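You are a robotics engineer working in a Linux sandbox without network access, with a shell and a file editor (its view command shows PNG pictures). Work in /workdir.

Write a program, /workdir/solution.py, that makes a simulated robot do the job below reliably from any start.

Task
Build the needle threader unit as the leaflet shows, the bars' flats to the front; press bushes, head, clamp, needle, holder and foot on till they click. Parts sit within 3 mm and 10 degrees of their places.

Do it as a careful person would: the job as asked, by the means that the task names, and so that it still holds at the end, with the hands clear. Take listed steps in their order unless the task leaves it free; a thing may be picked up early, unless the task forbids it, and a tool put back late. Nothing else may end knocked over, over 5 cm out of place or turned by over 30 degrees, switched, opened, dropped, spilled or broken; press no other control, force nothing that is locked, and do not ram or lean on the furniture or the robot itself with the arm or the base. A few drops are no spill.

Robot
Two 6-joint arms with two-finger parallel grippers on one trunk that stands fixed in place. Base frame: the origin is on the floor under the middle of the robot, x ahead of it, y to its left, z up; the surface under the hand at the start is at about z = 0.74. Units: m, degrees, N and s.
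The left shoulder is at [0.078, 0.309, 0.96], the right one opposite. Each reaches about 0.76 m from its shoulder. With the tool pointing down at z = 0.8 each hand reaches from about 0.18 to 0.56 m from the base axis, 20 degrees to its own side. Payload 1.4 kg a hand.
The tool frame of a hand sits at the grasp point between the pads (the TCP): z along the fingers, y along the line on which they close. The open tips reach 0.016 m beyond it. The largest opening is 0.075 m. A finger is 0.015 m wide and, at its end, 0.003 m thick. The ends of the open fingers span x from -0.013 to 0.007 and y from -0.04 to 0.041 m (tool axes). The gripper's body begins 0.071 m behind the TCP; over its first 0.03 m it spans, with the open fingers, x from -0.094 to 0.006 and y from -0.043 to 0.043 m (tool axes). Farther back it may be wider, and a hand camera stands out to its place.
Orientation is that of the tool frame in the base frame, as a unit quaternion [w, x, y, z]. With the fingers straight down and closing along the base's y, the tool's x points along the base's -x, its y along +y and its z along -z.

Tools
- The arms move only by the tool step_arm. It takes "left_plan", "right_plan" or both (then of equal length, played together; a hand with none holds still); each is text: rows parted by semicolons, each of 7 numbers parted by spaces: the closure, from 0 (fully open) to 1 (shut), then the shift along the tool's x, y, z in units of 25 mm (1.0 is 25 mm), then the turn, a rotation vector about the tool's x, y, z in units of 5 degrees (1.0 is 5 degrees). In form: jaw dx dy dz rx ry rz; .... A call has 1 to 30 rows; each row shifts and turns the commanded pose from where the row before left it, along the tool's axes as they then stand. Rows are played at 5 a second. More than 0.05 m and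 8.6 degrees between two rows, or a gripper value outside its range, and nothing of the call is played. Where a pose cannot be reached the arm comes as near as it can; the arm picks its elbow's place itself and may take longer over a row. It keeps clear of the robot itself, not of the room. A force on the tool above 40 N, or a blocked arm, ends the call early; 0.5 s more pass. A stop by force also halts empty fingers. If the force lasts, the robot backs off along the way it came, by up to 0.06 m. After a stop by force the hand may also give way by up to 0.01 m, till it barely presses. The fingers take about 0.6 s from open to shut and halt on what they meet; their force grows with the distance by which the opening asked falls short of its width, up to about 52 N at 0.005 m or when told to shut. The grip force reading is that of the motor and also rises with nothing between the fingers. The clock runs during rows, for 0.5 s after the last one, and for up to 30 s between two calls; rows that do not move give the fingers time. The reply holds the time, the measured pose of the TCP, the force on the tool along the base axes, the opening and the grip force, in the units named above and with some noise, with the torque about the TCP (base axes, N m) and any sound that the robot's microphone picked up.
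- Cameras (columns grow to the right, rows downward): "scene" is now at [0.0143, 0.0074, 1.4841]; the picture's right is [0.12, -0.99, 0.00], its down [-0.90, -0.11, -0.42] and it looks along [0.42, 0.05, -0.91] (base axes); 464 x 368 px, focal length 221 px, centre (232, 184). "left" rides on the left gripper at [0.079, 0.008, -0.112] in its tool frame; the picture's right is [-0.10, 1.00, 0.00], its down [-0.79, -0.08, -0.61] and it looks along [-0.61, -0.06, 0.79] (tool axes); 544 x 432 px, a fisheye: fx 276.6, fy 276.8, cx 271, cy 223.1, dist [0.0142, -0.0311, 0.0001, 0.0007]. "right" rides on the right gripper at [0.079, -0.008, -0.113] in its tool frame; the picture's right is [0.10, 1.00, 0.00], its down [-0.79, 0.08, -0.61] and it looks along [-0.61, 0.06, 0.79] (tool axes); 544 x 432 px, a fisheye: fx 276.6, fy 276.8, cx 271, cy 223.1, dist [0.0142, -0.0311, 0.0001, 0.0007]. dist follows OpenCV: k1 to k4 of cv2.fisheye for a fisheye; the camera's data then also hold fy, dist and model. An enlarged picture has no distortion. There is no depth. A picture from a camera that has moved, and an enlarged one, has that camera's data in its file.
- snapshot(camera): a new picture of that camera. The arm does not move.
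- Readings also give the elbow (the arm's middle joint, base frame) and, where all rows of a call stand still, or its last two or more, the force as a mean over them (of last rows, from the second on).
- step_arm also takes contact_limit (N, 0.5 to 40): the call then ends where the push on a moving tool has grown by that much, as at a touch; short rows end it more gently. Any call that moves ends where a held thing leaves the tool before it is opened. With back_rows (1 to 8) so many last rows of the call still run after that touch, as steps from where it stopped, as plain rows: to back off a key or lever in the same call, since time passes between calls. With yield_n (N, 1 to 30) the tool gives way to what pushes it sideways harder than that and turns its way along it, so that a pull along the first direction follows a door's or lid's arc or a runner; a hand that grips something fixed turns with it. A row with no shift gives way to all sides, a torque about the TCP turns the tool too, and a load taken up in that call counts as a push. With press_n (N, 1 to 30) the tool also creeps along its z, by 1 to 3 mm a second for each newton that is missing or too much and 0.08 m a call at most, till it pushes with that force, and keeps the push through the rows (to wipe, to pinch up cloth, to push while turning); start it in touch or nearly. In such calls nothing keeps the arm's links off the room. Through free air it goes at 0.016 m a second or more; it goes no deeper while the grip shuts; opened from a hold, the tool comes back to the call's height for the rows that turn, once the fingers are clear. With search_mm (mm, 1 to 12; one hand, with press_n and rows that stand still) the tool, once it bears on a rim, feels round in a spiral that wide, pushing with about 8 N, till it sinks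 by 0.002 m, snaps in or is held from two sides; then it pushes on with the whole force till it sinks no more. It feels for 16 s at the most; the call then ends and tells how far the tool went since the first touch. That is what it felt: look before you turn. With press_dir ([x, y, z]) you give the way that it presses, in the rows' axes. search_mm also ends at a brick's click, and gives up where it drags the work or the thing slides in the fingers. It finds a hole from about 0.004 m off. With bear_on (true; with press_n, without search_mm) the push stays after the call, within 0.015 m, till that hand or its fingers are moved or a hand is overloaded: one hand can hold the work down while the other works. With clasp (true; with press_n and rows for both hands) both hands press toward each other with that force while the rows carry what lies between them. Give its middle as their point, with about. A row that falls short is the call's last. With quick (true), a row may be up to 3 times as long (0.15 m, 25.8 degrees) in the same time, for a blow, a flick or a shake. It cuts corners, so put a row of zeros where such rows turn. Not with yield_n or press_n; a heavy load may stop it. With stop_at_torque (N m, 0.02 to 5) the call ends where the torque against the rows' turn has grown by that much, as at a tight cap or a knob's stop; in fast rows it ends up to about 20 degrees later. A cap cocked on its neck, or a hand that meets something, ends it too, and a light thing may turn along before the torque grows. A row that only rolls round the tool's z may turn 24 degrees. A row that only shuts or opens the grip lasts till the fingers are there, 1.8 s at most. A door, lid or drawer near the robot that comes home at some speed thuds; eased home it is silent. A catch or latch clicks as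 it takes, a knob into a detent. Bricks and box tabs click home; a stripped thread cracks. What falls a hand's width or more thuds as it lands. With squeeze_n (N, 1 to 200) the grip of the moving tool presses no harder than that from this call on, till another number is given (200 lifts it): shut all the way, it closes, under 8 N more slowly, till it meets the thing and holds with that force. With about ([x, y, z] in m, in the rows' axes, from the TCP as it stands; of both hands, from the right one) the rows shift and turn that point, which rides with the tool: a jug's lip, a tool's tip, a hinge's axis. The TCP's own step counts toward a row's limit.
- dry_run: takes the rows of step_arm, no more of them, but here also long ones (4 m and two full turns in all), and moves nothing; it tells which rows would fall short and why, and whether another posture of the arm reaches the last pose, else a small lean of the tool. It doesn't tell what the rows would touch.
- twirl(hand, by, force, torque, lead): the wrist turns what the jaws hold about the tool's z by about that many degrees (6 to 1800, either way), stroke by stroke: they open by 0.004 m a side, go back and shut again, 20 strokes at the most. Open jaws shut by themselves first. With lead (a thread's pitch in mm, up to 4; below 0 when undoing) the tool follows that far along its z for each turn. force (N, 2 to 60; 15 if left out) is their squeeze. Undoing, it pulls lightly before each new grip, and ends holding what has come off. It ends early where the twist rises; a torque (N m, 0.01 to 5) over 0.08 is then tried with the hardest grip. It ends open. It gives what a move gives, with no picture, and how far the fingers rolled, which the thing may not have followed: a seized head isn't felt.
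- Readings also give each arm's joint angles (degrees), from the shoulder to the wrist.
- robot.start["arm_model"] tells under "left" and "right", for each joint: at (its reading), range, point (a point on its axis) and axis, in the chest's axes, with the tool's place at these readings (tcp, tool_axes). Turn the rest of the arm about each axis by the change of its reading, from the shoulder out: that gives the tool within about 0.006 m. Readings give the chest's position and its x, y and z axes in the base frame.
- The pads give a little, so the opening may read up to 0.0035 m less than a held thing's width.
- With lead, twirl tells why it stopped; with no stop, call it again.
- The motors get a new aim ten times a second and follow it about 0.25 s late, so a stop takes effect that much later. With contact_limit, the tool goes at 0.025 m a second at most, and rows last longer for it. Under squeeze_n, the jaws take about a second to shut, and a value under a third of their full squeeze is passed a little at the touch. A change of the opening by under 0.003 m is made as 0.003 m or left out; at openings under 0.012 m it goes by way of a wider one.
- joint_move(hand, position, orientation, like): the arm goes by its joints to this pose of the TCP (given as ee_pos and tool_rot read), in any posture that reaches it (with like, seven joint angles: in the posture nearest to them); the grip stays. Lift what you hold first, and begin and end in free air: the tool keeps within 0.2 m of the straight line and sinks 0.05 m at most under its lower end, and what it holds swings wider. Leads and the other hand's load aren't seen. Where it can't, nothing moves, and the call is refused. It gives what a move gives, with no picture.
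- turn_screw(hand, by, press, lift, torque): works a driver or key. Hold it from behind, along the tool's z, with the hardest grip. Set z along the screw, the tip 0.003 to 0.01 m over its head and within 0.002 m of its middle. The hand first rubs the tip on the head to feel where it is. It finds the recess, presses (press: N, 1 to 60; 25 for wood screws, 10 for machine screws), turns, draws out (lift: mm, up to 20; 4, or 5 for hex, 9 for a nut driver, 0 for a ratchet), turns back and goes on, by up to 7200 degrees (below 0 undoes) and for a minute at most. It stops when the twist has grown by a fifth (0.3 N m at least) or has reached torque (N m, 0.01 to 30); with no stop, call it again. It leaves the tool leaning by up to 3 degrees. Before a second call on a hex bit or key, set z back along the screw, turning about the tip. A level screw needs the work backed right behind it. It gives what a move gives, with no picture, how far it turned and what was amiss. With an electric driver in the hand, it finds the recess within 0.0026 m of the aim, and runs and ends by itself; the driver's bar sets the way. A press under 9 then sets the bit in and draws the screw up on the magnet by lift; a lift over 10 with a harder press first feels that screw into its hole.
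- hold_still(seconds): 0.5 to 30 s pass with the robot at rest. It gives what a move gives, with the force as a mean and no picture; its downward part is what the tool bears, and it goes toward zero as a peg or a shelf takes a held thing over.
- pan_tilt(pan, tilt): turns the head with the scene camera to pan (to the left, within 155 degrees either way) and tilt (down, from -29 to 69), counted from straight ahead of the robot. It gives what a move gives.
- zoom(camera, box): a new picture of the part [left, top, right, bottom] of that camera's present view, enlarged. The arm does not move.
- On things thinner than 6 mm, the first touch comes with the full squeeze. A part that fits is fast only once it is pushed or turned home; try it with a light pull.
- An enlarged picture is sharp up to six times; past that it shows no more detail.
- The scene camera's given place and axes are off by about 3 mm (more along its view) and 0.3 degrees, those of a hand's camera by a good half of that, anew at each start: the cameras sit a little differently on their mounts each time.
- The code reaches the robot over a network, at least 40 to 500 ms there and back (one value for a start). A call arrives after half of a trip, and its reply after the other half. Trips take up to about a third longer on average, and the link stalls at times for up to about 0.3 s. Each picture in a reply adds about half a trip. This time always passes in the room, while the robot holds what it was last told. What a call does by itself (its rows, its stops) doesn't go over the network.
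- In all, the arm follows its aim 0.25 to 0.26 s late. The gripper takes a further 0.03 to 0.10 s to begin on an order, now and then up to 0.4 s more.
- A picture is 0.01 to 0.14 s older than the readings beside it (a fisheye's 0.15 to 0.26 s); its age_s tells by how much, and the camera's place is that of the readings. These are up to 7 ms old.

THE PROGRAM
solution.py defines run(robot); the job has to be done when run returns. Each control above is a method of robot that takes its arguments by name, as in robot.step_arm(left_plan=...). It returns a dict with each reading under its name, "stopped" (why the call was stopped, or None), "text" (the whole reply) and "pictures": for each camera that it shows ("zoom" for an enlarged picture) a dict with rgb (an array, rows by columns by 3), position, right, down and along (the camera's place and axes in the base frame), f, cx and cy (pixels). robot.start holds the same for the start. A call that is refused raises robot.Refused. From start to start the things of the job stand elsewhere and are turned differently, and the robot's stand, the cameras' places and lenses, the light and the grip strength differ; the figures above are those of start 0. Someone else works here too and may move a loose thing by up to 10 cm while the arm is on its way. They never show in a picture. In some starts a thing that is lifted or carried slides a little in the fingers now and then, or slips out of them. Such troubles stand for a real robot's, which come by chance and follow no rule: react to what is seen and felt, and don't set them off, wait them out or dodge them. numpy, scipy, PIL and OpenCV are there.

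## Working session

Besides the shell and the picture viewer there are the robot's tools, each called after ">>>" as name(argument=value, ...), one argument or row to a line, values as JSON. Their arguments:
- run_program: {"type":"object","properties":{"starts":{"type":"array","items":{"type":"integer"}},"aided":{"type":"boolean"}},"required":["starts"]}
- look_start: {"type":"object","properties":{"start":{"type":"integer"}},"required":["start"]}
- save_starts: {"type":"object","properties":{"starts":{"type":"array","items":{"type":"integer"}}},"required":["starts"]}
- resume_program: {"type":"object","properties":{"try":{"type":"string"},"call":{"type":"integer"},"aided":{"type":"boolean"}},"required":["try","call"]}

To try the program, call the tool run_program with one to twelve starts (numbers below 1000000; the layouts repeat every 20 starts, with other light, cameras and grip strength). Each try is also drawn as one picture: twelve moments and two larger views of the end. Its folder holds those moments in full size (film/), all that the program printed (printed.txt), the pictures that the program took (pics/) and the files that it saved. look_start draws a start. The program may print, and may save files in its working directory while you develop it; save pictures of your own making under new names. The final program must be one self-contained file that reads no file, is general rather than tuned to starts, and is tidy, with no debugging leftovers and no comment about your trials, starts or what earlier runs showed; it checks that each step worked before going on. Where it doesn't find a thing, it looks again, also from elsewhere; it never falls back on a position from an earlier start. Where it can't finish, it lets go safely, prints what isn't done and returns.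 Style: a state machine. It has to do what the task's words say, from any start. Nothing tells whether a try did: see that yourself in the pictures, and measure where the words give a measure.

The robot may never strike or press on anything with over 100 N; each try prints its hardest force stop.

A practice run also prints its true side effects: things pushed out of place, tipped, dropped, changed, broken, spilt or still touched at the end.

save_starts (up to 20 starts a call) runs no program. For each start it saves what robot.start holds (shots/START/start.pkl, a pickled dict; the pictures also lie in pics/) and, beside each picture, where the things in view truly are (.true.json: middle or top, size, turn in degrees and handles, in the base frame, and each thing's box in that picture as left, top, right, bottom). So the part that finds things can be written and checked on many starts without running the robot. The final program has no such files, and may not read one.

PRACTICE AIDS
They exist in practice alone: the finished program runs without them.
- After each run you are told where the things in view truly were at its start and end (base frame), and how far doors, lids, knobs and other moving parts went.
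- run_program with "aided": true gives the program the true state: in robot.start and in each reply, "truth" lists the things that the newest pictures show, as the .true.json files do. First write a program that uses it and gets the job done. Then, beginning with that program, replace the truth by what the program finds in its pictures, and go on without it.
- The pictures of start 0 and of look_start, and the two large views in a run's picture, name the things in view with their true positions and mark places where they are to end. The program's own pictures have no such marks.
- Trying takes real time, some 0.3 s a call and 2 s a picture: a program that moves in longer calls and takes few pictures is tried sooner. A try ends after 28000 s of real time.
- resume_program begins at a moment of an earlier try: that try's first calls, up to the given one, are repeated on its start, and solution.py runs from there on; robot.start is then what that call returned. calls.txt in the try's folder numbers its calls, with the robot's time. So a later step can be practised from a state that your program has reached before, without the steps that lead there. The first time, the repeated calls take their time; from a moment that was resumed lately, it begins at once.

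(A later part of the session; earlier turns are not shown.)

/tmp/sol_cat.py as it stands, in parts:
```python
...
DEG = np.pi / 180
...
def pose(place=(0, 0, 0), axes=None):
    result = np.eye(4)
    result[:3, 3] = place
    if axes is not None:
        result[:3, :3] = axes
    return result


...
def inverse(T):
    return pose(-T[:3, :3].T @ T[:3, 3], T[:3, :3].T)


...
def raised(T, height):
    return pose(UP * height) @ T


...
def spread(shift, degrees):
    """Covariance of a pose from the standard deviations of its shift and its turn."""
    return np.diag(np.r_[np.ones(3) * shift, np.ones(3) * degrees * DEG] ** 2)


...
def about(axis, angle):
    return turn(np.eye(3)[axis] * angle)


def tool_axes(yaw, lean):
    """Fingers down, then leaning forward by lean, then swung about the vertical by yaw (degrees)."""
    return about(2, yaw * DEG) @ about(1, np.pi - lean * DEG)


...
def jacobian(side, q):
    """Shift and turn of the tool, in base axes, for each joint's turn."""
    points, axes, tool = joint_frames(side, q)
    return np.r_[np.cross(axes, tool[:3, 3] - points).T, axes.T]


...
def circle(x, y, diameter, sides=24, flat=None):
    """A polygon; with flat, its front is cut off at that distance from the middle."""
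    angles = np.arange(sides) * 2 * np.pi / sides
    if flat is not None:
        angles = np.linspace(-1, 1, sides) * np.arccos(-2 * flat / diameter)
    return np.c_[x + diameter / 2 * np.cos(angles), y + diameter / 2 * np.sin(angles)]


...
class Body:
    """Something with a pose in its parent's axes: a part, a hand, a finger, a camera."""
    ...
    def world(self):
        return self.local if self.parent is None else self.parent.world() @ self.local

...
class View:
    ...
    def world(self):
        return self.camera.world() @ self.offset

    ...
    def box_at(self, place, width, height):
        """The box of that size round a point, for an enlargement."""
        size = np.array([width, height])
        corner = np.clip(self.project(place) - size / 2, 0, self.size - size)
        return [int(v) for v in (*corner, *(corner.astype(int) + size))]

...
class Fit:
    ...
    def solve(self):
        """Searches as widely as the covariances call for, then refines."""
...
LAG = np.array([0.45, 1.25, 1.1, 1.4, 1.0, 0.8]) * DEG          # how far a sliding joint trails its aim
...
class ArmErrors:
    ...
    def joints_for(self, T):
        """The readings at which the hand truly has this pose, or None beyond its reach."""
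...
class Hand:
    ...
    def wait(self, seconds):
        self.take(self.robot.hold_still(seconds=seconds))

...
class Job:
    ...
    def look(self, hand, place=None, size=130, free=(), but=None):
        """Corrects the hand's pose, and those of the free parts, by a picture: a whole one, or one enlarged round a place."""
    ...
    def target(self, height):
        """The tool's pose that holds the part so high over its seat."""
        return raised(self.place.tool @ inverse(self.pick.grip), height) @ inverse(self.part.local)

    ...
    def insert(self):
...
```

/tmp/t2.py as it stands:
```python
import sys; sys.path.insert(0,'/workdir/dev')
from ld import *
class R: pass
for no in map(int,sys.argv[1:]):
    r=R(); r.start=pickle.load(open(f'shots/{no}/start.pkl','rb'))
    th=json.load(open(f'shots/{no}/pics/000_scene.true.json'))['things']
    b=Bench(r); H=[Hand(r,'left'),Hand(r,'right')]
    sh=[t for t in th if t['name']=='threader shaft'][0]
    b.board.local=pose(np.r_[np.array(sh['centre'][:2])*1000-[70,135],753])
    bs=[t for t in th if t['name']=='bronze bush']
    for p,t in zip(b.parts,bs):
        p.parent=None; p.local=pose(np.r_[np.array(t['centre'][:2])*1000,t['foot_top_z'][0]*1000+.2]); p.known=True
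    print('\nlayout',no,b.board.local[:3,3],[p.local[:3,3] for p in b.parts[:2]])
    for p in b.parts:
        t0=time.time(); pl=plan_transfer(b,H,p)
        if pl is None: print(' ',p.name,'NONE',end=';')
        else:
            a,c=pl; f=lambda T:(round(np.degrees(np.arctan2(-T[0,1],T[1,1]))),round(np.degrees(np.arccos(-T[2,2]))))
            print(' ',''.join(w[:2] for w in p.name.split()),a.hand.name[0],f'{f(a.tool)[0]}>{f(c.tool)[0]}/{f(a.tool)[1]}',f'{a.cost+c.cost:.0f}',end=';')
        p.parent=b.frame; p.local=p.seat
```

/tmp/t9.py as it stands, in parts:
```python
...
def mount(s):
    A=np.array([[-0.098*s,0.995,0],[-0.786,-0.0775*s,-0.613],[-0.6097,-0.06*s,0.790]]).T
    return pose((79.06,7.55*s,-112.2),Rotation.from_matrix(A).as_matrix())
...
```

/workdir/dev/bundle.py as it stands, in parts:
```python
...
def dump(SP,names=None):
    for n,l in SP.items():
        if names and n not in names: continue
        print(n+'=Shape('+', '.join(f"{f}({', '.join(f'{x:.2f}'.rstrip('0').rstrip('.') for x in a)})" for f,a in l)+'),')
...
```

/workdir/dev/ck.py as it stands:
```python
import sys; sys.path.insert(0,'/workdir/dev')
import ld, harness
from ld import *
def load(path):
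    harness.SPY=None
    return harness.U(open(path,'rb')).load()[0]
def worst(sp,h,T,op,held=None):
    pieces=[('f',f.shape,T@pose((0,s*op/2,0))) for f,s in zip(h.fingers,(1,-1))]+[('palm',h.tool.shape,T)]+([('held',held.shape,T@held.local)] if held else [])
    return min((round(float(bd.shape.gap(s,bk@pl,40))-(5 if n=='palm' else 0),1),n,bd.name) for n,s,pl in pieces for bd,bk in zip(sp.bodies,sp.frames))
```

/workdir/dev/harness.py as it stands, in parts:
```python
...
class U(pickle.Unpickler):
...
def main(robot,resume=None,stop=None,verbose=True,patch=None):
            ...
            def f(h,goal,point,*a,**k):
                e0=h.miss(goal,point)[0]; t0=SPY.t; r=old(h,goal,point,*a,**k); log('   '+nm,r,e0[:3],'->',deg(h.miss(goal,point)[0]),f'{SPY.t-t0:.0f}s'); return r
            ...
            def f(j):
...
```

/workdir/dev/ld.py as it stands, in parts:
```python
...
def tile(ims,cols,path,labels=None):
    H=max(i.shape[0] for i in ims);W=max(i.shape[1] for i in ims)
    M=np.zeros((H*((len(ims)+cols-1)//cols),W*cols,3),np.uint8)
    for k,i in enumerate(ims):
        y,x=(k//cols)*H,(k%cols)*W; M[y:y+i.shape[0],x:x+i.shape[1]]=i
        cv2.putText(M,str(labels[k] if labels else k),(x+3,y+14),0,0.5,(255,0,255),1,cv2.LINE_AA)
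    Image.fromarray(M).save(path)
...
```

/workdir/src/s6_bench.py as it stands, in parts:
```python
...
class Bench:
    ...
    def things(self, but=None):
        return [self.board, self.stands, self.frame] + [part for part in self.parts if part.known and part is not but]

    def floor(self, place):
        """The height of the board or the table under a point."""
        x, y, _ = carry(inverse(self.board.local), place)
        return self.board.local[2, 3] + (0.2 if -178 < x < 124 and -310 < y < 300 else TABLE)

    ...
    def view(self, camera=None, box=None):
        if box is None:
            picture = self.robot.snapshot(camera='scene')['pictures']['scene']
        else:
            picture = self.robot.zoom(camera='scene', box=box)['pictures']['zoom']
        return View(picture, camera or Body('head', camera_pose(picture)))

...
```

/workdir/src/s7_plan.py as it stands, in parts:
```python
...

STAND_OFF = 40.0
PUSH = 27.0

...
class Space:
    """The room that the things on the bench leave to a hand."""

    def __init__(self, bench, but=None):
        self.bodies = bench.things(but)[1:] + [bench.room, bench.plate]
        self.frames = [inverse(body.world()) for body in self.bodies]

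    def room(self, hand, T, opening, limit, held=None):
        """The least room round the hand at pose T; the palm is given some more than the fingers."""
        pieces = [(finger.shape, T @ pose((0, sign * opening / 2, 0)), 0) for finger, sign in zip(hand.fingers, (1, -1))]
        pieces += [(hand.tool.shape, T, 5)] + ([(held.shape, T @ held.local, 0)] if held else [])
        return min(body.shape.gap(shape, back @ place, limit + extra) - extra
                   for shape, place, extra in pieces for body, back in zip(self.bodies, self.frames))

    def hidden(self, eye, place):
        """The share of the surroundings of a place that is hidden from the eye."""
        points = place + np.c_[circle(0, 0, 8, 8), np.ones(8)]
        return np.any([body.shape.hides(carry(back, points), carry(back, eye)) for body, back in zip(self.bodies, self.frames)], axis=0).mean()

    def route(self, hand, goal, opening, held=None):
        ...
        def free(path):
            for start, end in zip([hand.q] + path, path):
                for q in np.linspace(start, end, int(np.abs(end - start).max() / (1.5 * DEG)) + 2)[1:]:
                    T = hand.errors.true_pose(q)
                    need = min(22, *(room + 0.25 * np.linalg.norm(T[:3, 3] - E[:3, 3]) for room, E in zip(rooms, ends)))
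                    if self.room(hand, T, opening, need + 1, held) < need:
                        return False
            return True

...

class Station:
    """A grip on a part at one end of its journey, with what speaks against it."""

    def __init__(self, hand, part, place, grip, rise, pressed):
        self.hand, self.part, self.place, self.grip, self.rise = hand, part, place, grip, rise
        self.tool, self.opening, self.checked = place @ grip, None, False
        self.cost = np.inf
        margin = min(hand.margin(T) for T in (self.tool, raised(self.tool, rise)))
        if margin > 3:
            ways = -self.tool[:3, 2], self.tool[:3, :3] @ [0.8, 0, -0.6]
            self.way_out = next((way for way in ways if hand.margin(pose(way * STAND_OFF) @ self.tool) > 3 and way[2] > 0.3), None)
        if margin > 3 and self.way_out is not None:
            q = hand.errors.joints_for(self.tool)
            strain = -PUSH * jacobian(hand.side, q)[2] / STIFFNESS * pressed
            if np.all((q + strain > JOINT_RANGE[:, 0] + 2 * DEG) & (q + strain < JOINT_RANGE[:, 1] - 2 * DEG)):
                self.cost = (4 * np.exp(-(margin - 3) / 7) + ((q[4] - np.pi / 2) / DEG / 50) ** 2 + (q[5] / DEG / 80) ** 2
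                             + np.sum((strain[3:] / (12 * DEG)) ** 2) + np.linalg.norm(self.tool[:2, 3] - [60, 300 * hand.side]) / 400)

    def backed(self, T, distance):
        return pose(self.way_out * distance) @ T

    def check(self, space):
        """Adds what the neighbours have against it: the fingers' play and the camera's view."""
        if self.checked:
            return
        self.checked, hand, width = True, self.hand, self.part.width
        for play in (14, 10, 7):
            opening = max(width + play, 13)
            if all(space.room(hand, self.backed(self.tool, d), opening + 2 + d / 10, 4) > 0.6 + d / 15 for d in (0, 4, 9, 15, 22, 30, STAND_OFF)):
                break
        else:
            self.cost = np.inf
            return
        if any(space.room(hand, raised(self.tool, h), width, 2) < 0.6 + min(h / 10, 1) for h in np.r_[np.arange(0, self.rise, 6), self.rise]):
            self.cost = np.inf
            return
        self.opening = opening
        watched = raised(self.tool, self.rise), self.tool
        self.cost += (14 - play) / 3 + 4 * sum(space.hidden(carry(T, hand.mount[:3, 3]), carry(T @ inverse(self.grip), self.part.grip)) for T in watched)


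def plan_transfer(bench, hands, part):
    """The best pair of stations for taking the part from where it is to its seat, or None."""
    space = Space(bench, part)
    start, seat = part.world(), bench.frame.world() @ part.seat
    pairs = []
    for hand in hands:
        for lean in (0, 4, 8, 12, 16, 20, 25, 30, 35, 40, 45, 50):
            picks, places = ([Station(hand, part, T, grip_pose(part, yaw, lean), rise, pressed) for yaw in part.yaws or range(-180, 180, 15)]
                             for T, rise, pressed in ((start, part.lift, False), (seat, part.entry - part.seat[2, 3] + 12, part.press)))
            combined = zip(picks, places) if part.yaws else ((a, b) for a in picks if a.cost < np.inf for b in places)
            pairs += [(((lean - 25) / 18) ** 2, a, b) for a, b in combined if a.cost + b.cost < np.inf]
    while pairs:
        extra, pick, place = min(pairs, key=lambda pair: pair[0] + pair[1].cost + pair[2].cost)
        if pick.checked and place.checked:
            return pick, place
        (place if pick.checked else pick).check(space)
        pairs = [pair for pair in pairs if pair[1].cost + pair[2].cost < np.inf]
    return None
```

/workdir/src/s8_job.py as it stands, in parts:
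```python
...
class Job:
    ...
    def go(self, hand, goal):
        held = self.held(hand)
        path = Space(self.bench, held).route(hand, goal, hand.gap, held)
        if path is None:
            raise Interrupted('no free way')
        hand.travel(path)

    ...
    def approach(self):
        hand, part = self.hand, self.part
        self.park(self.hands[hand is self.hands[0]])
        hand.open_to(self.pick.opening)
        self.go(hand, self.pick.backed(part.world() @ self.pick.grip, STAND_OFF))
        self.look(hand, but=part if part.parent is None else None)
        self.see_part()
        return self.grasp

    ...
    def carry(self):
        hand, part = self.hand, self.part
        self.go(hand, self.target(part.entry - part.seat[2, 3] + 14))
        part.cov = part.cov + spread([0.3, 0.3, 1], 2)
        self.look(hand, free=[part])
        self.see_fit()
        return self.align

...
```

```bash
cd /workdir && python3 - <<'E'
p='/workdir/src/s7_plan.py'; s=open(p).read()
s=s.replace('''STAND_OFF = 40.0
''','')
s=s.replace('''    def __init__(self, bench, but=None):
        self.bodies = bench.things(but)[1:] + [bench.room, bench.plate]
''','''    def __init__(self, bodies):
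        self.bodies = bodies
''')
a=s.index('class Station:'); b=s.index('def plan_transfer')
s=s[:a]+'''class Station:
    """A grip on a part at one end of its journey, with what speaks against it."""

    def __init__(self, hand, part, place, grip, rise, pressed):
        self.hand, self.part, self.place, self.grip, self.rise = hand, part, place, grip, rise
        self.tool, self.cost, self.checked = place @ grip, np.inf, False
        self.opening = self.way_out = self.stand_off = None
        margin = min(hand.margin(T) for T in (self.tool, raised(self.tool, rise)))
        if margin > 3:
            q = hand.errors.joints_for(self.tool)
            strain = -PUSH * jacobian(hand.side, q)[2] / STIFFNESS * pressed
            if np.all((q + strain > JOINT_RANGE[:, 0] + 2 * DEG) & (q + strain < JOINT_RANGE[:, 1] - 2 * DEG)):
                self.cost = (4 * np.exp(-(margin - 3) / 7) + ((q[4] - np.pi / 2) / DEG / 50) ** 2 + (q[5] / DEG / 80) ** 2
                             + np.sum((strain[3:] / (12 * DEG)) ** 2) + np.linalg.norm(self.tool[:2, 3] - [60, 300 * hand.side]) / 400)

    def backed(self, T, distance=None):
        return pose(self.way_out * (distance or self.stand_off)) @ T

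    def find_way_out(self, space):
        """Chooses the fingers' opening and the shortest straight way that takes them clear of the part; gives its cost."""
        hand, whole = self.hand, Space(space.bodies + [Body('part', self.place, None, self.part.shape)])
        ways = [way for angle in (0, 25, 50) for way in [self.tool[:3, :3] @ about(1, -angle * DEG) @ -UP] if way[2] > 0.15]
        for play in (14, 10, 7):
            self.opening = max(self.part.width + play, 13)
            if space.room(hand, self.tool, self.opening + 2, 1) < 0.6:
                continue
            for self.stand_off in (35, 50, 65, 80):
                for self.way_out in ways:
                    end = self.backed(self.tool)
                    if hand.margin(end) > 3 and whole.room(hand, end, self.opening, 13) > 12 and all(
                            space.room(hand, self.backed(self.tool, d), self.opening + 2 + min(d / 10, 3), 4) > min(0.6 + d / 15, 3)
                            for d in np.arange(4, self.stand_off, 6)):
                        return (14 - play) / 3 + self.stand_off / 60
        return np.inf

    def check(self, space):
        """Adds what the neighbours have against it: the fingers' play and the camera's view."""
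        self.checked, hand = True, self.hand
        heights = np.r_[np.arange(0, self.rise, 6), self.rise]
        if any(space.room(hand, raised(self.tool, h), self.part.width, 2) < 0.6 + min(h / 10, 1) for h in heights):
            self.cost = np.inf
        else:
            self.cost += self.find_way_out(space) + 4 * sum(space.hidden(carry(T, hand.mount[:3, 3]), carry(T @ inverse(self.grip), self.part.grip))
                                                            for T in (raised(self.tool, self.rise), self.tool))


'''+s[b:]
s=s.replace("space = Space(bench, part)","space = Space(bench.obstacles(part))")
open(p,'w').write(s)
p='/workdir/src/s6_bench.py'; s=open(p).read()
s=s.replace('''    def floor(self, place):''','''    def obstacles(self, but=None):
        return self.things(but)[1:] + [self.room, self.plate]

    def floor(self, place):''')
open(p,'w').write(s)
p='/workdir/src/s8_job.py'; s=open(p).read()
s=s.replace("Space(self.bench, held)","Space(self.bench.obstacles(held))").replace(", STAND_OFF)",")")
open(p,'w').write(s)
p='/tmp/t2.py'; s=open(p).read()
s=s.replace("f'{a.cost+c.cost:.0f}'","f'{a.stand_off},{c.stand_off} c{a.cost+c.cost:.0f} {time.time()-t0:.0f}s'")
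open(p,'w').write(s)
E
export OMP_NUM_THREADS=1; (python3 /tmp/t2.py 0 3 > /tmp/o1 &  python3 /tmp/t2.py 4 19 > /tmp/o2; wait); cat /tmp/o1 /tmp/o2
```

```text
layout 0 [350.   5. 753.] [array([452. , -88. , 753.2]), array([453. ,  95. , 753.2])]
  rebu r 30>45/8 35,35 c4 2s;  frbu l -45>-15/12 35,35 c4 2s;  prba r 24>24/30 35,35 c3 2s;  neba r 16>16/35 35,35 c3 2s;  sh l -8>-8/30 35,35 c5 4s;  prsp r 15>15/20 35,65 c6 5s;  resp l -15>-90/30 35,50 c6 4s;  oiri r 45>15/35 35,35 c4 6s;  lever NONE;  prco r 15>15/25 35,50 c5 4s;  stco l -15>-45/25 35,35 c3 3s;  he l -90>-90/25 35,35 c5 1s;  cl r 0>0/8 35,35 c4 0s;  ne r 90>90/16 50,35 c4 1s;  ho r 0>0/8 35,35 c6 0s;  fo r 0>0/8 35,35 c8 0s;
layout 3 [350. -45. 753.] [array([418. ,  56. , 753.2]), array([458. , 168. , 753.2])]
  rebu l -45>45/0 50,35 c6 2s;  frbu l -15>-15/20 35,35 c4 2s;  prba r 24>24/30 35,35 c3 2s;  neba r 16>16/35 35,35 c3 2s;  sh l -8>-8/30 35,35 c5 5s;  prsp r 15>30/16 35,80 c5 5s;  resp l -15>-90/30 35,50 c6 4s;  oiri r 45>15/35 35,35 c4 5s;  lever NONE;  prco r 0>15/25 35,50 c4 4s;  stco l -15>-45/25 35,35 c4 4s;  he l -90>-90/25 35,35 c5 1s;  cl r 0>0/8 35,35 c4 0s;  ne r 90>90/16 50,35 c4 1s;  ho r 0>0/8 35,35 c5 0s;  fo r 0>0/8 35,35 c5 0s;
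layout 4 [500. 105. 753.] [array([550. , 357. , 753.2]), array([403. ,   9. , 753.2])]
  rebu l 0>-30/20 35,35 c4 1s;  frbu l -45>-15/20 35,35 c4 2s;  prba r 32>32/50 35,35 c4 1s;  neba l -32>-32/40 35,35 c4 1s;  sh l -8>-8/30 35,35 c5 3s;  prsp l -45>0/35 35,50 c8 1s;  resp l 0>-90/30 35,50 c7 3s;  oiri l -30>0/35 35,35 c5 3s;  le l 0>0/30 35,35 c5 0s;  prco l -45>-15/40 35,50 c8 1s;  stco l 0>-45/25 35,35 c4 3s;  he l -90>-90/25 35,35 c7 0s;  cl l 0>0/25 35,35 c5 0s;  ne l -32>-32/25 35,35 c4 1s;  ho l 0>0/30 35,35 c6 0s;  fo l 0>0/45 35,35 c10 0s;
layout 19 [500. 155. 753.] [array([617. , 342. , 753.2]), array([347. , 312. , 753.2])]
  rebu l -15>-15/25 50,35 c5 1s;  frbu l 0>-15/20 35,35 c3 2s;  prba l -32>-32/45 35,35 c4 1s;  neba l -24>-24/40 35,35 c4 1s;  sh l -8>-8/30 35,35 c5 3s;  prsp l -45>0/30 35,50 c7 1s;  resp l 0>-90/30 35,50 c8 3s;  oiri l -30>0/35 35,35 c5 3s;  le l 0>0/30 35,35 c4 0s;  prco l -45>-15/35 35,50 c6 1s;  stco l 15>-45/25 35,35 c4 3s;  he l -90>-90/25 35,35 c7 0s;  cl l 0>0/20 35,35 c5 0s;  ne l -16>-16/20 35,35 c4 1s;  ho l 0>0/25 35,35 c6 0s;  fo l 0>0/30 35,35 c7 0s;
```

```bash
cd /workdir && sed -i 's/for angle in (0, 25, 50) for way/for angle in (0, 25, -25, 50) for way/' src/s7_plan.py && export OMP_NUM_THREADS=1; (python3 /tmp/t2.py 0  > /tmp/o1 &  python3 /tmp/t2.py 3 > /tmp/o2; wait); cat /tmp/o1 /tmp/o2
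```

```text
layout 0 [350.   5. 753.] [array([452. , -88. , 753.2]), array([453. ,  95. , 753.2])]
  rebu r 30>45/12 35,35 c3 1s;  frbu l -30>-15/16 35,35 c4 1s;  prba r 24>24/30 35,35 c3 2s;  neba r 16>16/35 35,35 c3 2s;  sh l -8>-8/30 35,35 c5 4s;  prsp r 15>15/20 35,65 c6 5s;  resp l -15>-90/30 35,50 c6 4s;  oiri r 30>15/35 35,35 c4 5s;  le l 0>0/30 35,35 c5 0s;  prco r 15>15/25 35,50 c5 4s;  stco l -15>-45/25 35,35 c3 3s;  he r 90>90/20 35,35 c5 0s;  cl r 0>0/12 35,35 c4 0s;  ne r 90>90/20 50,35 c4 1s;  ho r 0>0/8 35,35 c6 0s;  fo r 0>0/8 35,35 c8 0s;
layout 3 [350. -45. 753.] [array([418. ,  56. , 753.2]), array([458. , 168. , 753.2])]
  rebu l -45>45/0 35,35 c6 2s;  frbu l -15>-15/20 35,35 c4 2s;  prba r 24>24/30 35,35 c3 2s;  neba r 16>16/35 35,35 c3 2s;  sh l -8>-8/30 35,35 c5 4s;  prsp r 15>30/16 35,80 c5 5s;  resp l -15>-90/30 35,50 c6 4s;  oiri r 30>15/35 35,35 c4 4s;  le l 0>0/30 35,35 c5 1s;  prco r 0>15/25 35,50 c4 4s;  stco l -15>-45/25 35,35 c4 4s;  he r 90>90/20 35,35 c5 1s;  cl r 0>0/12 35,35 c4 0s;  ne r 90>90/16 50,35 c4 1s;  ho r 0>0/8 35,35 c5 0s;  fo r 0>0/8 35,35 c5 0s;
```

>>> resume_program(
  try="017_start0",
  call=154,
)

```text
start 0: the program ran to its end; ended at 628 s after 110 calls; force stops 0; side effects: tu shaft is still touched; picture: runs/019_start0/film.png
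truly, at the start (base frame, m): threader shaft middle [0.42, 0.14, 0.812], turned -90.0 degrees; needle bar middle [0.421, -0.13, 0.818], turned -90.0 degrees; presser bar middle [0.421, -0.195, 0.835], turned -90.0 degrees; oil ring middle [0.35, -0.13, 0.764], turned -90.0 degrees; presser spring middle [0.35, -0.195, 0.778], turned -90.0 degrees; presser collar middle [0.35, -0.26, 0.765], turned -90.0 degrees; return spring middle [0.42, 0.205, 0.772], turned -90.0 degrees; threader lever middle [0.35, 0.155, 0.766], turned -90.0 degrees; stop collar middle [0.35, 0.23, 0.765], turned -90.0 degrees; bronze bush middle [0.452, -0.088, 0.761], turned 123.0 degrees; bronze bush middle [0.453, 0.095, 0.761], turned -6.0 degrees; threader head middle [0.294, 0.136, 0.767], turned -90.0 degrees; needle clamp middle [0.29, -0.136, 0.77], turned -90.0 degrees; foot holder middle [0.288, -0.195, 0.771], turned -90.0 degrees; zigzag foot middle [0.285, -0.26, 0.765], turned -90.0 degrees; head frame middle [0.35, 0.005, 0.818], turned -90.0 degrees
truly, at the end (base frame, m): threader shaft middle [0.418, 0.142, 0.85], turned -90.0 degrees; needle bar middle [0.349, -0.007, 0.844], turned -91.0 degrees; presser bar middle [0.367, -0.007, 0.861], turned -89.0 degrees; oil ring middle [0.35, -0.13, 0.764], turned -90.0 degrees; presser spring middle [0.35, -0.195, 0.778], turned -90.0 degrees; presser collar middle [0.35, -0.26, 0.765], turned -90.0 degrees; return spring middle [0.42, 0.205, 0.772], turned -90.0 degrees; threader lever middle [0.35, 0.155, 0.766], turned -90.0 degrees; stop collar middle [0.35, 0.23, 0.765], turned -90.0 degrees; bronze bush middle [0.367, -0.007, 0.849], turned 137.0 degrees; bronze bush middle [0.348, -0.007, 0.849], turned 8.0 degrees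; threader head middle [0.294, 0.136, 0.767], turned -90.0 degrees; needle clamp middle [0.29, -0.136, 0.77], turned -90.0 degrees; foot holder middle [0.288, -0.195, 0.771], turned -90.0 degrees; zigzag foot middle [0.285, -0.26, 0.765], turned -90.0 degrees; head frame middle [0.35, 0.005, 0.818], turned -90.0 degrees
Traceback (most recent call last):
  File "/workdir/dev/harness.py", line 80, in main
    try: job.run(getattr(job,state))
         ~~~~~~~^^^^^^^^^^^^^^^^^^^^
  File "/tmp/sol_cat.py", line 1208, in run
    state = state()
  File "/workdir/dev/harness.py", line 75, in f
    return old(j)
  File "/tmp/sol_cat.py", line 1331, in carry
    self.go(hand, self.target(part.entry - part.seat[2, 3] + 14))
    ~~~~~~~^^^^^^^^^^^^^^^^^^^^^^^^^^^^^^^^^^^^^^^^^^^^^^^^^^^^^^
  File "/tmp/sol_cat.py", line 1235, in go
    raise Interrupted('no free way')
ld.Interrupted: no free way
```

```bash
cd /workdir && cat runs/019_start0/log.txt | cut -c1-200 | sed -e 's/sig \[[^]]*\]//' | head -95;  cat > /tmp/t4.py <<'E'
import sys; sys.path.insert(0,'/workdir/dev')
from ck import *
import glob
j=load(sorted(glob.glob('runs/019_start0/ck/*carry*'))[-1])
h=j.hand; part=j.part; sp=Space(j.bench.obstacles(part))
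G=j.target(part.entry - part.seat[2, 3] + 14); print(h.name,G,h.tool.local,worst(sp,h,G,h.gap,part),worst(sp,h,h.tool.local,h.gap,part),h.margin(G))
for z in range(0,140,20): print(z,h.margin(raised(G,z)),worst(sp,h,raised(G,z),h.gap,part))
E
python3 /tmp/t4.py
```

```text
 154  316.7 CHOOSE front bush 
 154  316.7 PLAN presser bar 
 154  316.7 APPROACH presser bar right (24, 30) (24, 30) at [ 420. -195.  753.]
 159  335.5    fit W all 0.54/2283 part 0.87/236  right [0.4, -0.6, -1.4, -0.3, -0.1, 0.3]
 160  335.5    fit Z all 0.86/682 part 0.93/355  right [0.1, -0.1, -0.0, -0.0, 0.1, -0.0]
 160  335.5 GRASP presser bar 
 161  338.8    slide 23 miss [ 1.25  0.44  1.72 -0.2  -0.35 -0.09] F [-0.3 -0.4  0.7] gap 20.7
 162  338.8    fit Z all 0.86/614 part 0.92/358  right [-0.2, 0.1, -0.4, -0.1, 0.1, 0.1]
 163  342.0    slide 15 miss [ 2.93  0.96  1.92 -0.12 -0.59  0.05] F [-1.5  0.1  0.4] gap 20.7
 164  342.0    fit Z all 0.83/566 part 0.88/357  right [0.0, 0.3, -0.2, 0.1, 0.1, 0.0]
 168  369.9    settle True [3.06 0.99 2.02] -> [ 0.24 -0.13 -0.15  0.01 -0.14  0.01] 28s
 170  372.5    fit Z all 0.78/462 part 0.80/248  right [-0.1, -0.0, -0.2, 0.1, 0.1, 0.0] presser b [-0.1, 0.2, -0.0, 0.1, -0.1, 0.6]
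 170  372.5 LIFT presser bar gap 6.0 off [  52.88 -187.76  -25.8 ] tilt [-0.06 -0.06] yaw 0.6 hold [ 0.31  0.39 -0.31  0.19 -0.15  0.72]
 171  376.7    slide 42 miss [ 1.77  0.37  3.13 -0.07 -0.48 -0.06] F [-0.5  0.3 -1.4] gap 6.0
 171  376.7 CARRY presser bar gap 6.0 off [  50.22 -188.     13.05] tilt [ 0.42 -0.13] yaw 0.7
 173  383.1    fit W all 0.55/2013 part 0.69/271  right [0.7, -0.4, 0.4, 0.1, -0.2, -0.2] presser b [0.1, -0.0, 0.0, -0.2, 0.5, 0.3]
 174  383.1    fit Z all 0.62/1704 part 0.93/156  right [0.4, -0.1, 0.3, -0.0, -0.1, -0.0] presser b [-0.1, 0.1, -0.4, -0.0, 0.0, 0.8]
 174  383.1 ALIGN presser bar gap 6.0 off [-0.92 -2.65 87.51] tilt [0.56 0.39] yaw 1.4 hold [ 0.26  0.42 -0.72 -0.1   0.39  1.8 ]
 175  386.0    slide 6 miss [ 1.57  1.18  1.44  0.07 -0.41  0.08] F [ 1.  -0.1  0. ] gap 6.0
 176  386.0    fit Z all 0.62/1733 part 0.91/153  right [-0.2, -0.3, 0.1, -0.0, -0.0, 0.0] presser b [0.0, 0.0, -0.0, -0.0, 0.1, 0.2]
 184  445.6    settle True [1.93 1.71 1.82] -> [ 0.1   0.35  0.33 -0.06 -0.15  0.14] 60s
 185  445.6    fit Z all 0.62/1720 part 0.93/152  right [0.6, 0.6, 0.1, -0.0, 0.1, -0.1] presser b [0.0, -0.0, -0.0, -0.1, 0.1, -0.0]
 187  450.3    settle True [0.93 0.13 1.09] -> [-0.05  0.18  0.06 -0.06 -0.22  0.  ] 5s
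 188  450.3    fit Z all 0.62/1703 part 0.92/153  right [0.2, 0.6, -0.1, -0.1, 0.0, -0.1] presser b [0.0, -0.0, -0.0, -0.0, 0.0, -0.0]
 190  453.0    settle True [ 0.54 -0.17  0.59] -> [ 0.28 -0.05  0.09  0.03 -0.24  0.07] 3s
 190  453.0 ENGAGE presser bar gap 6.0 off [ 0.41  0.73 81.79] tilt [0.24 0.03] yaw -0.1
 195  458.1 INSERT presser bar gap 6.0 off [ 0.35 -0.2  74.42] tilt [0.75 0.61] yaw -0.1
 196  460.9    slide 15 miss [-0.21 -0.75  2.77 -0.04 -0.14 -0.16] F [ 0.4  0.8 -0.7] gap 6.0
 197  463.7    slide 15 miss [ 0.01 -0.3   0.44 -0.18  0.2   0.07] F [1.1 1.  0.7] gap 6.0
 198  466.4    slide 15 miss [-0.59 -0.16  0.21 -0.15  0.06  0.09] F [0.2 1.  0.5] gap 6.0
 199  469.2    slide 15 miss [-0.28 -0.52 -0.01 -0.23  0.07 -0.07] F [ 0.7 -0.8  0.3] gap 6.0
 200  471.8    slide 12 miss [-0.62 -0.53 -2.67 -0.33  0.39  0.07] F [0.  0.3 0.2] gap 6.0
 201  473.6    slide 3 miss [-0.64 -0.72 -1.36 -0.31  0.29  0.06] F [ 0.4  0.9 -0.2] gap 6.0
 202  473.6    fit Z all 0.73/1213 part 0.72/7  right [-0.8, -0.8, 0.1, -0.0, -0.2, 0.0] presser b [-0.0, 0.0, 0.0, -0.0, -0.0, 0.0]
 202  473.6 RELEASE presser bar gap 6.0 off [1.85 1.08 0.84] tilt [-0.47 -0.32] yaw -0.0
 204  478.7    slide 35 miss [ 1.09  1.21  2.47  0.21 -0.28  0.06] F [ 1.1  0.6 -0.2] gap 20.9
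 204  478.7 CHECK presser bar gap 20.9 off [0. 0. 0.] tilt [-0.  0.] yaw 0.0
 205  478.7    fit Z all 0.63/1083 part 0.95/218  right [0.4, -0.9, 0.2, 0.1, 0.1, 0.1] presser b [0.1, -0.2, -0.0, -0.2, 0.4, 0.0]
 205  478.7 CHOOSE presser bar 
 205  478.7 PLAN needle bar 
 205  478.7 APPROACH needle bar right (24, 35) (24, 35) at [ 420. -130.  753.]
 208  488.3    fit W all 0.52/2239 part 0.62/204  right [-0.7, 0.9, -0.3, -0.1, 0.3, 0.1]
 209  488.3    fit Z all 0.80/508 part 0.80/354  right [0.0, -0.2, -0.1, 0.1, -0.1, 0.0]
 209  488.3 GRASP needle bar 
 210  491.6    slide 21 miss [-0.3  -0.36 -0.89  0.26  0.13  0.04] F [-0.2  0.8  0.3] gap 20.9
 211  491.6    fit Z all 0.77/501 part 0.75/384  right [-0.3, 0.9, -0.0, 0.0, -0.0, -0.0]
 212  494.5    slide 14 miss [-0.07 -0.14 -0.71 -0.04  0.31  0.18] F [-1.4  0.3  0. ] gap 20.9
 213  494.5    fit Z all 0.75/468 part 0.72/380  right [0.1, 0.2, 0.2, 0.0, 0.0, 0.0]
 213  494.5    settle True [-0.    0.05 -0.41] -> [-0.    0.05 -0.41  0.    0.29  0.24] 0s
 215  497.5    fit Z all 0.72/369 part 0.67/284  right [0.0, -0.0, 0.1, 0.0, -0.0, 0.0] needle ba [0.1, -0.1, 0.0, -0.0, 0.1, 0.5]
 215  497.5 LIFT needle bar gap 6.0 off [  72.06 -123.1   -25.79] tilt [0.1  0.03] yaw 0.5 hold [-0.65 -0.06 -0.47 -0.04  0.4   0.77]
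 216  501.7    slide 42 miss [ 1.06  0.7   1.55  0.14 -0.35  0.08] F [ 1.6  0.5 -0.2] gap 6.0
 216  501.7 CARRY needle bar gap 6.0 off [  70.37 -124.07   14.63] tilt [0.46 0.17] yaw 0.4
 218  507.5    fit W all 0.56/1976 part 0.64/237  right [0.7, 0.8, -1.0, -0.1, -0.1, -0.3] needle ba [0.1, -0.3, -0.2, -0.3, 0.4, 0.6]
 219  507.5    fit Z all 0.64/1868 part 0.83/154  right [0.7, -0.2, 0.2, -0.1, -0.2, -0.0] needle ba [0.0, 0.3, -0.0, -0.1, 0.2, 0.6]
 219  507.5 ALIGN needle bar gap 6.0 off [-3.88 -1.86 89.9 ] tilt [0.65 0.79] yaw 1.4 hold [-0.52 -0.05 -0.72 -0.44  1.    1.95]
 220  510.4    slide 9 miss [ 2.64  0.99  3.03  0.54 -0.55 -0.07] F [-0.4  0.7  0.7] gap 6.0
 221  510.4    fit Z all 0.67/1838 part 0.84/152  right [-0.3, -0.3, 0.4, -0.0, -0.0, 0.0] needle ba [-0.0, -0.0, 0.0, 0.0, -0.1, 0.1]
 228  558.0    settle True [3.09 2.59 3.31] -> [-0.08  0.23  0.34 -0.21 -0.2   0.27] 48s
 229  558.0    fit Z all 0.67/1808 part 0.84/152  right [0.4, 0.4, -0.3, -0.1, 0.0, -0.1] needle ba [0.0, 0.1, -0.0, -0.1, 0.2, 0.0]
 233  565.2    settle True [0.53 0.36 0.57] -> [ 0.28 -0.14 -0.05  0.   -0.24  0.07] 7s
 234  565.2    fit Z all 0.65/1808 part 0.83/153  right [-0.3, -0.1, -0.1, 0.0, -0.0, 0.1] needle ba [0.0, 0.0, -0.0, -0.0, 0.1, -0.0]
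 234  565.2    settle True [0.08 0.09 0.17] -> [ 0.08  0.09  0.17  0.01 -0.39  0.27] 0s
 234  565.2 ENGAGE needle bar gap 6.0 off [ 0.6   0.66 81.7 ] tilt [0.39 0.  ] yaw -0.3
 238  569.5 INSERT needle bar gap 6.0 off [ 0.11 -0.46 74.79] tilt [1.09 0.83] yaw -0.4
 239  572.4    slide 15 miss [ 0.99 -1.41  0.96 -0.06 -0.39  0.02] F [1.2 1.7 1.1] gap 6.0
 240  575.2    slide 15 miss [ 0.97 -1.12  0.75 -0.06 -0.24 -0.09] F [0.7 1.1 0.8] gap 6.0
 241  578.0    slide 15 miss [ 0.14 -0.64  0.67 -0.09 -0.28  0.04] F [0.1 0.1 0.4] gap 6.0
 242  580.9    slide 15 miss [ 0.23 -1.07  0.07 -0.23 -0.17  0.  ] F [0.4 0.4 0.6] gap 6.0
 243  583.5    slide 13 miss [ 0.48 -1.58 -4.87 -0.2   0.06 -0.19] F [-0.7 -1.8  3.2] gap 6.0
 244  585.5    slide 5 miss [-0.03 -0.97 -4.38 -0.27  0.04  0.02] F [-0.8 -0.2  4.7] gap 6.0
 245  585.5    fit Z all 0.75/1152 part 0.79/96  right [-0.5, -0.8, 0.3, 0.0, -0.0, 0.1] needle ba [-0.0, 0.0, 0.0, 0.0, -0.1, -0.0]
 245  585.5 RELEASE needle bar gap 6.0 off [0.97 0.74 3.43] tilt [-0.32 -0.36] yaw -0.0
 247  590.4    slide 35 miss [ 0.95 -1.46  1.08  0.   -0.2   0.24] F [ 1.4  1.  -0.5] gap 20.9
 247  590.4 CHECK needle bar gap 20.9 off [ 0. -0.  0.] tilt [0. 0.] yaw 0.0
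 248  590.4    fit Z all 0.67/1490 part 0.80/279  right [-0.0, -0.8, 0.2, 0.1, -0.0, 0.1] needle ba [0.0, -0.0, 0.1, 0.1, 0.0, -0.1]
 248  590.4 CHOOSE needle bar 
 248  590.4 PLAN shaft 
 248  590.4 APPROACH shaft left (-8, 25) (-8, 25) at [420. 140. 753.]
 254  612.3    fit W all 0.52/2078 part 0.87/146  left [-1.3, 0.4, -1.2, 0.3, 0.2, 0.0]
 255  612.3    fit Z all 0.75/515 part 0.78/255  left [-0.0, -0.3, -0.1, -0.1, -0.0, -0.0]
 255  612.3 GRASP shaft 
 256  615.5    slide 22 miss [ 2.5  -0.77  2.08 -0.09 -0.77  0.03] F [-0.2  0.3 -0.1] gap 18.6
 257  615.5    fit Z all 0.83/459 part 0.83/290  left [0.4, -1.5, 0.1, 0.0, 0.0, 0.0]
 258  618.4    slide 14 miss [-0.98 -0.01  0.05  0.08  0.1   0.2 ] F [-0.4  0.2  1.3] gap 18.6
 259  618.4    fit Z all 0.84/457 part 0.83/312  left [-0.1, 0.6, -0.3, -0.1, -0.0, -0.0]
 261  621.2    settle True [-0.78 -0.67 -0.53] -> [ 0.37  0.06  0.18  0.   -0.1   0.29] 3s
 263  624.1    fit Z all 0.81/397 part 0.77/252  left [-0.7, 0.7, -0.2, -0.1, -0.1, -0.0] shaft [0.1, 0.2, -0.0, -0.3, 0.2, -0.1]
 263  624.1 LIFT shaft gap 3.7 off [ 78.05 119.18 -25.8 ] tilt [0.23 0.31] yaw -0.1 hold [ 0.38 -0.38 -0.05 -0.18  0.16  0.1 ]
 264  628.3    slide 42 miss [ 1.46 -1.88  3.39 -0.19 -0.15 -0.08] F [-0.5  0.3 -1. ] gap 3.7
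 264  628.3 CARRY shaft gap 3.7 off [ 76.31 121.42  12.8 ] tilt [0.38 0.12] yaw -0.0
 264  628.3 Traceback (most recent call last):
  File "/workdir/dev/harness.py", line 80, in main
    try: job.run(getattr(job,state))
         ~~~~~~~^^^^^^^^^^^^^^^^^^^^
left [[ -0.9    0.14   0.42 339.44]
 [  0.13   0.99  -0.06  21.21]
 [ -0.42   0.    -0.91 971.46]
 [  0.     0.     0.     1.  ]] [[ -0.9    0.14   0.41 416.54]
 [  0.13   0.99  -0.06 142.81]
 [ -0.42   0.    -0.91 900.28]
 [  0.     0.     0.     1.  ]] (11.5, 'held', 'frame') (14.6, 'held', 'stands') 32.1382545959589
0 32.1382545959589 (11.5, 'held', 'frame')
20 27.55747855533583 (11.6, 'held', 'frame')
40 22.835221880026022 (22.7, 'held', 'needle bar')
60 17.908228122981335 (27.0, 'held', 'needle bar')
80 12.674765543166567 (31.6, 'held', 'presser bar')
100 6.953081080078003 (35.0, 'palm', 'clamp')
120 0.3498072067387044 (35.0, 'palm', 'clamp')
```

```bash
cd /workdir && sed -n '1,3p;$p' runs/019_start0/calls.txt; ls runs/019_start0/ck | tail -4; python3 - <<'E'
p='/workdir/src/s7_plan.py'; s=open(p).read()
s=s.replace("room + 0.25 * np.linalg.norm(T[:3, 3] - E[:3, 3])","room + np.linalg.norm((T[:3, 3] - E[:3, 3]) * [0.2, 0.2, 0.04])")
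open(p,'w').write(s)
E
cat > solution.py <<'E'
import sys,os; sys.path.insert(0,'/workdir/dev')
import harness
from harness import *
def probe(j):
    no=int(os.getcwd().split('start')[-1]); D=[]
    h=j.hands[no//20%2]; 
    T=j.bench.board.local@pose((-25,10*h.side,135),tool_axes(-20*h.side,25))
    j.go(h,T); j.look(h); place=carry(j.bench.frame.world(),(0,0,90)); j.look(h,place,200)
    box=h.lens.box_at(place,220,220); base=h.q.copy(); off=h.misread.copy()
    bodies=j.bench.things()[1:3]
    def shot(tag):
        v=h.view(box); h.tool.cov=spread(1.5,0.5); f=Fit([v],bodies,bodies+h.screens,[h.tool]); f.solve()
        D.append((tag,harness.SPY.t,h.aim.copy(),h.q.copy(),h.errors.joints_for(h.tool.local))); pickle.dump(D,open('D.pkl','wb'))
    for s in (0,.15,.3,.6,.3,.1,0,-.1,-.2,-.3,-.6,-.3,0,.3,.6,'w',.8,.9,1,1.1,1.2,1.3,1.45,1.6,1.75,1.9,2.05,'w',1.5,1,.5,.25,0,-.15,-.3,-.45,-.6,-.75,-.9,-1.05,-1.2,-1.35,-1.5,'w',-.5):
        if s=='w': h.wait(8)
        else: h.play([base+s*LAG]*3)
        shot(s)
def run(robot):
    def patch(job): Job.choose=probe
    harness.main(robot,patch=patch)
E
```

```text
1 1.1 s joint_move
2 2.7 s joint_move
3 3.9 s pan_tilt
264 628.3 s step_arm
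0219_align_needle_bar.pkl
0248_choose_needle_bar.pkl
0248_plan_shaft.pkl
0264_carry_shaft.pkl
```

>>> run_program(
  starts=[0,24],
)

```text
start 0: the program ran to its end; ended at 148 s after 121 calls; force stops 0; side effects: none; picture: runs/020_start0/film.png
truly, at the start (base frame, m): threader shaft middle [0.42, 0.14, 0.812], turned -90.0 degrees; needle bar middle [0.421, -0.13, 0.818], turned -90.0 degrees; presser bar middle [0.421, -0.195, 0.835], turned -90.0 degrees; oil ring middle [0.35, -0.13, 0.764], turned -90.0 degrees; presser spring middle [0.35, -0.195, 0.778], turned -90.0 degrees; presser collar middle [0.35, -0.26, 0.765], turned -90.0 degrees; return spring middle [0.42, 0.205, 0.772], turned -90.0 degrees; threader lever middle [0.35, 0.155, 0.766], turned -90.0 degrees; stop collar middle [0.35, 0.23, 0.765], turned -90.0 degrees; bronze bush middle [0.452, -0.088, 0.761], turned 123.0 degrees; bronze bush middle [0.453, 0.095, 0.761], turned -6.0 degrees; threader head middle [0.294, 0.136, 0.767], turned -90.0 degrees; needle clamp middle [0.29, -0.136, 0.77], turned -90.0 degrees; foot holder middle [0.288, -0.195, 0.771], turned -90.0 degrees; zigzag foot middle [0.285, -0.26, 0.765], turned -90.0 degrees; head frame middle [0.35, 0.005, 0.818], turned -90.0 degrees
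truly, at the end (base frame, m): threader shaft middle [0.42, 0.14, 0.812], turned -90.0 degrees; needle bar middle [0.421, -0.13, 0.818], turned -90.0 degrees; presser bar middle [0.421, -0.195, 0.835], turned -90.0 degrees; oil ring middle [0.35, -0.13, 0.764], turned -90.0 degrees; presser spring middle [0.35, -0.195, 0.778], turned -90.0 degrees; presser collar middle [0.35, -0.26, 0.765], turned -90.0 degrees; return spring middle [0.42, 0.205, 0.772], turned -90.0 degrees; threader lever middle [0.35, 0.155, 0.766], turned -90.0 degrees; stop collar middle [0.35, 0.23, 0.765], turned -90.0 degrees; bronze bush middle [0.452, -0.088, 0.761], turned 123.0 degrees; bronze bush middle [0.453, 0.095, 0.761], turned -6.0 degrees; threader head middle [0.294, 0.136, 0.767], turned -90.0 degrees; needle clamp middle [0.29, -0.136, 0.77], turned -90.0 degrees; machine needle middle [0.23, -0.13, 0.772], turned -90.0 degrees; foot holder middle [0.288, -0.195, 0.771], turned -90.0 degrees; zigzag foot middle [0.285, -0.26, 0.765], turned -90.0 degrees

start 24: the program ran to its end; ended at 56 s after 28 calls; force stops 0; side effects: none; picture: runs/020_start24/film.png
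truly, at the start (base frame, m): threader shaft middle [0.57, 0.24, 0.812], turned -90.0 degrees; needle bar middle [0.571, -0.03, 0.818], turned -90.0 degrees; presser bar middle [0.571, -0.095, 0.835], turned -90.0 degrees; oil ring middle [0.5, -0.03, 0.764], turned -90.0 degrees; presser spring middle [0.5, -0.095, 0.778], turned -90.0 degrees; presser collar middle [0.5, -0.16, 0.765], turned -90.0 degrees; return spring middle [0.57, 0.305, 0.772], turned -90.0 degrees; threader lever middle [0.5, 0.255, 0.766], turned -90.0 degrees; stop collar middle [0.5, 0.33, 0.765], turned -90.0 degrees; bronze bush middle [0.55, 0.357, 0.761], turned -161.0 degrees; bronze bush middle [0.403, 0.009, 0.761], turned -150.0 degrees; threader head middle [0.444, 0.236, 0.767], turned -90.0 degrees; needle clamp middle [0.44, -0.036, 0.77], turned -90.0 degrees; foot holder middle [0.438, -0.095, 0.771], turned -90.0 degrees; zigzag foot middle [0.435, -0.16, 0.765], turned -90.0 degrees; head frame middle [0.5, 0.105, 0.818], turned -90.0 degrees
truly, at the end (base frame, m): needle bar middle [0.571, -0.03, 0.818], turned -90.0 degrees; presser bar middle [0.571, -0.095, 0.835], turned -90.0 degrees; oil ring middle [0.5, -0.03, 0.764], turned -90.0 degrees; presser spring middle [0.5, -0.095, 0.778], turned -90.0 degrees; presser collar middle [0.5, -0.16, 0.765], turned -90.0 degrees; threader lever middle [0.5, 0.255, 0.766], turned -90.0 degrees; stop collar middle [0.5, 0.33, 0.765], turned -90.0 degrees; bronze bush middle [0.55, 0.357, 0.761], turned -161.0 degrees; bronze bush middle [0.403, 0.009, 0.761], turned -150.0 degrees; threader head middle [0.444, 0.236, 0.767], turned -90.0 degrees; needle clamp middle [0.44, -0.036, 0.77], turned -90.0 degrees; machine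 needle middle [0.38, -0.03, 0.772], turned -90.0 degrees; foot holder middle [0.438, -0.095, 0.771], turned -90.0 degrees; zigzag foot middle [0.435, -0.16, 0.765], turned -90.0 degrees
Traceback (most recent call last):
  File "/workdir/dev/harness.py", line 80, in main
    try: job.run(getattr(job,state))
         ~~~~~~~^^^^^^^^^^^^^^^^^^^^
  File "/tmp/sol_cat.py", line 1208, in run
    state = state()
  File "solution.py", line 8, in probe
    j.go(h,T); j.look(h); place=carry(j.bench.frame.world(),(0,0,90)); j.look(h,place,200)
    ~~~~^^^^^
  File "/tmp/sol_cat.py", line 1235, in go
    raise Interrupted('no free way')
ld.Interrupted: no free way
```

```bash
cd /workdir && cat > /tmp/t5.py <<'E'
import sys; sys.path.insert(0,'/workdir/dev')
from ld import *
D=pickle.load(open(sys.argv[1],'rb'))
b=D[0][3]; bt=D[0][4]
W,Hh=520,420; ims=[]
for j in range(6):
    im=np.full((Hh,W,3),255,np.uint8)
    f=lambda x,y:(int(W/2+x*W/4.6/(LAG[j]/DEG)),int(Hh/2-y*Hh/3/(LAG[j]/DEG)))
    for g in np.arange(-3,3,0.25): cv2.line(im,f(g,-5),f(g,5),(235,235,235) if g%1 else (170,170,170)); cv2.line(im,f(-5,g),f(5,g),(235,235,235) if g%1 else (170,170,170))
    for k,col,b0 in ((3,(0,0,255),b),(4,(255,0,0),bt)):
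        pts=[f((d[2][j]-b[j])/DEG,(d[k][j]-b0[j])/DEG) for d in D]
        cv2.polylines(im,[np.array(pts)],False,col,1,cv2.LINE_AA)
        for p in pts: cv2.circle(im,p,2,col,-1)
    ims.append(im)
for j in range(6):
    im=np.full((Hh,W,3),255,np.uint8)
    f=lambda x,y:(int(W/2+x*W/3/(LAG[j]/DEG)),int(Hh/2-y*Hh/0.8))
    for g in np.arange(-3,3,0.25): cv2.line(im,f(g,-5),f(g,5),(235,235,235) if g%1 else (170,170,170))
    for g in np.arange(-.4,.4,.1): cv2.line(im,f(-5,g),f(5,g),(220,220,220))
    for d in D: cv2.circle(im,f((d[2][j]-d[3][j])/DEG,((d[3][j]-b[j])-(d[4][j]-bt[j]))/DEG),3,(0,130,0),-1)
    ims.append(im)
tile(ims,3,'/tmp/a.png',[f'J{j+1} read(blue) true(red) vs aim' for j in range(6)]+[f'J{j+1} read-true vs aim-read (0.1deg grid)' for j in range(6)])
E
python3 /tmp/t5.py runs/020_start0/D.pkl
```

```text
(no output)
```

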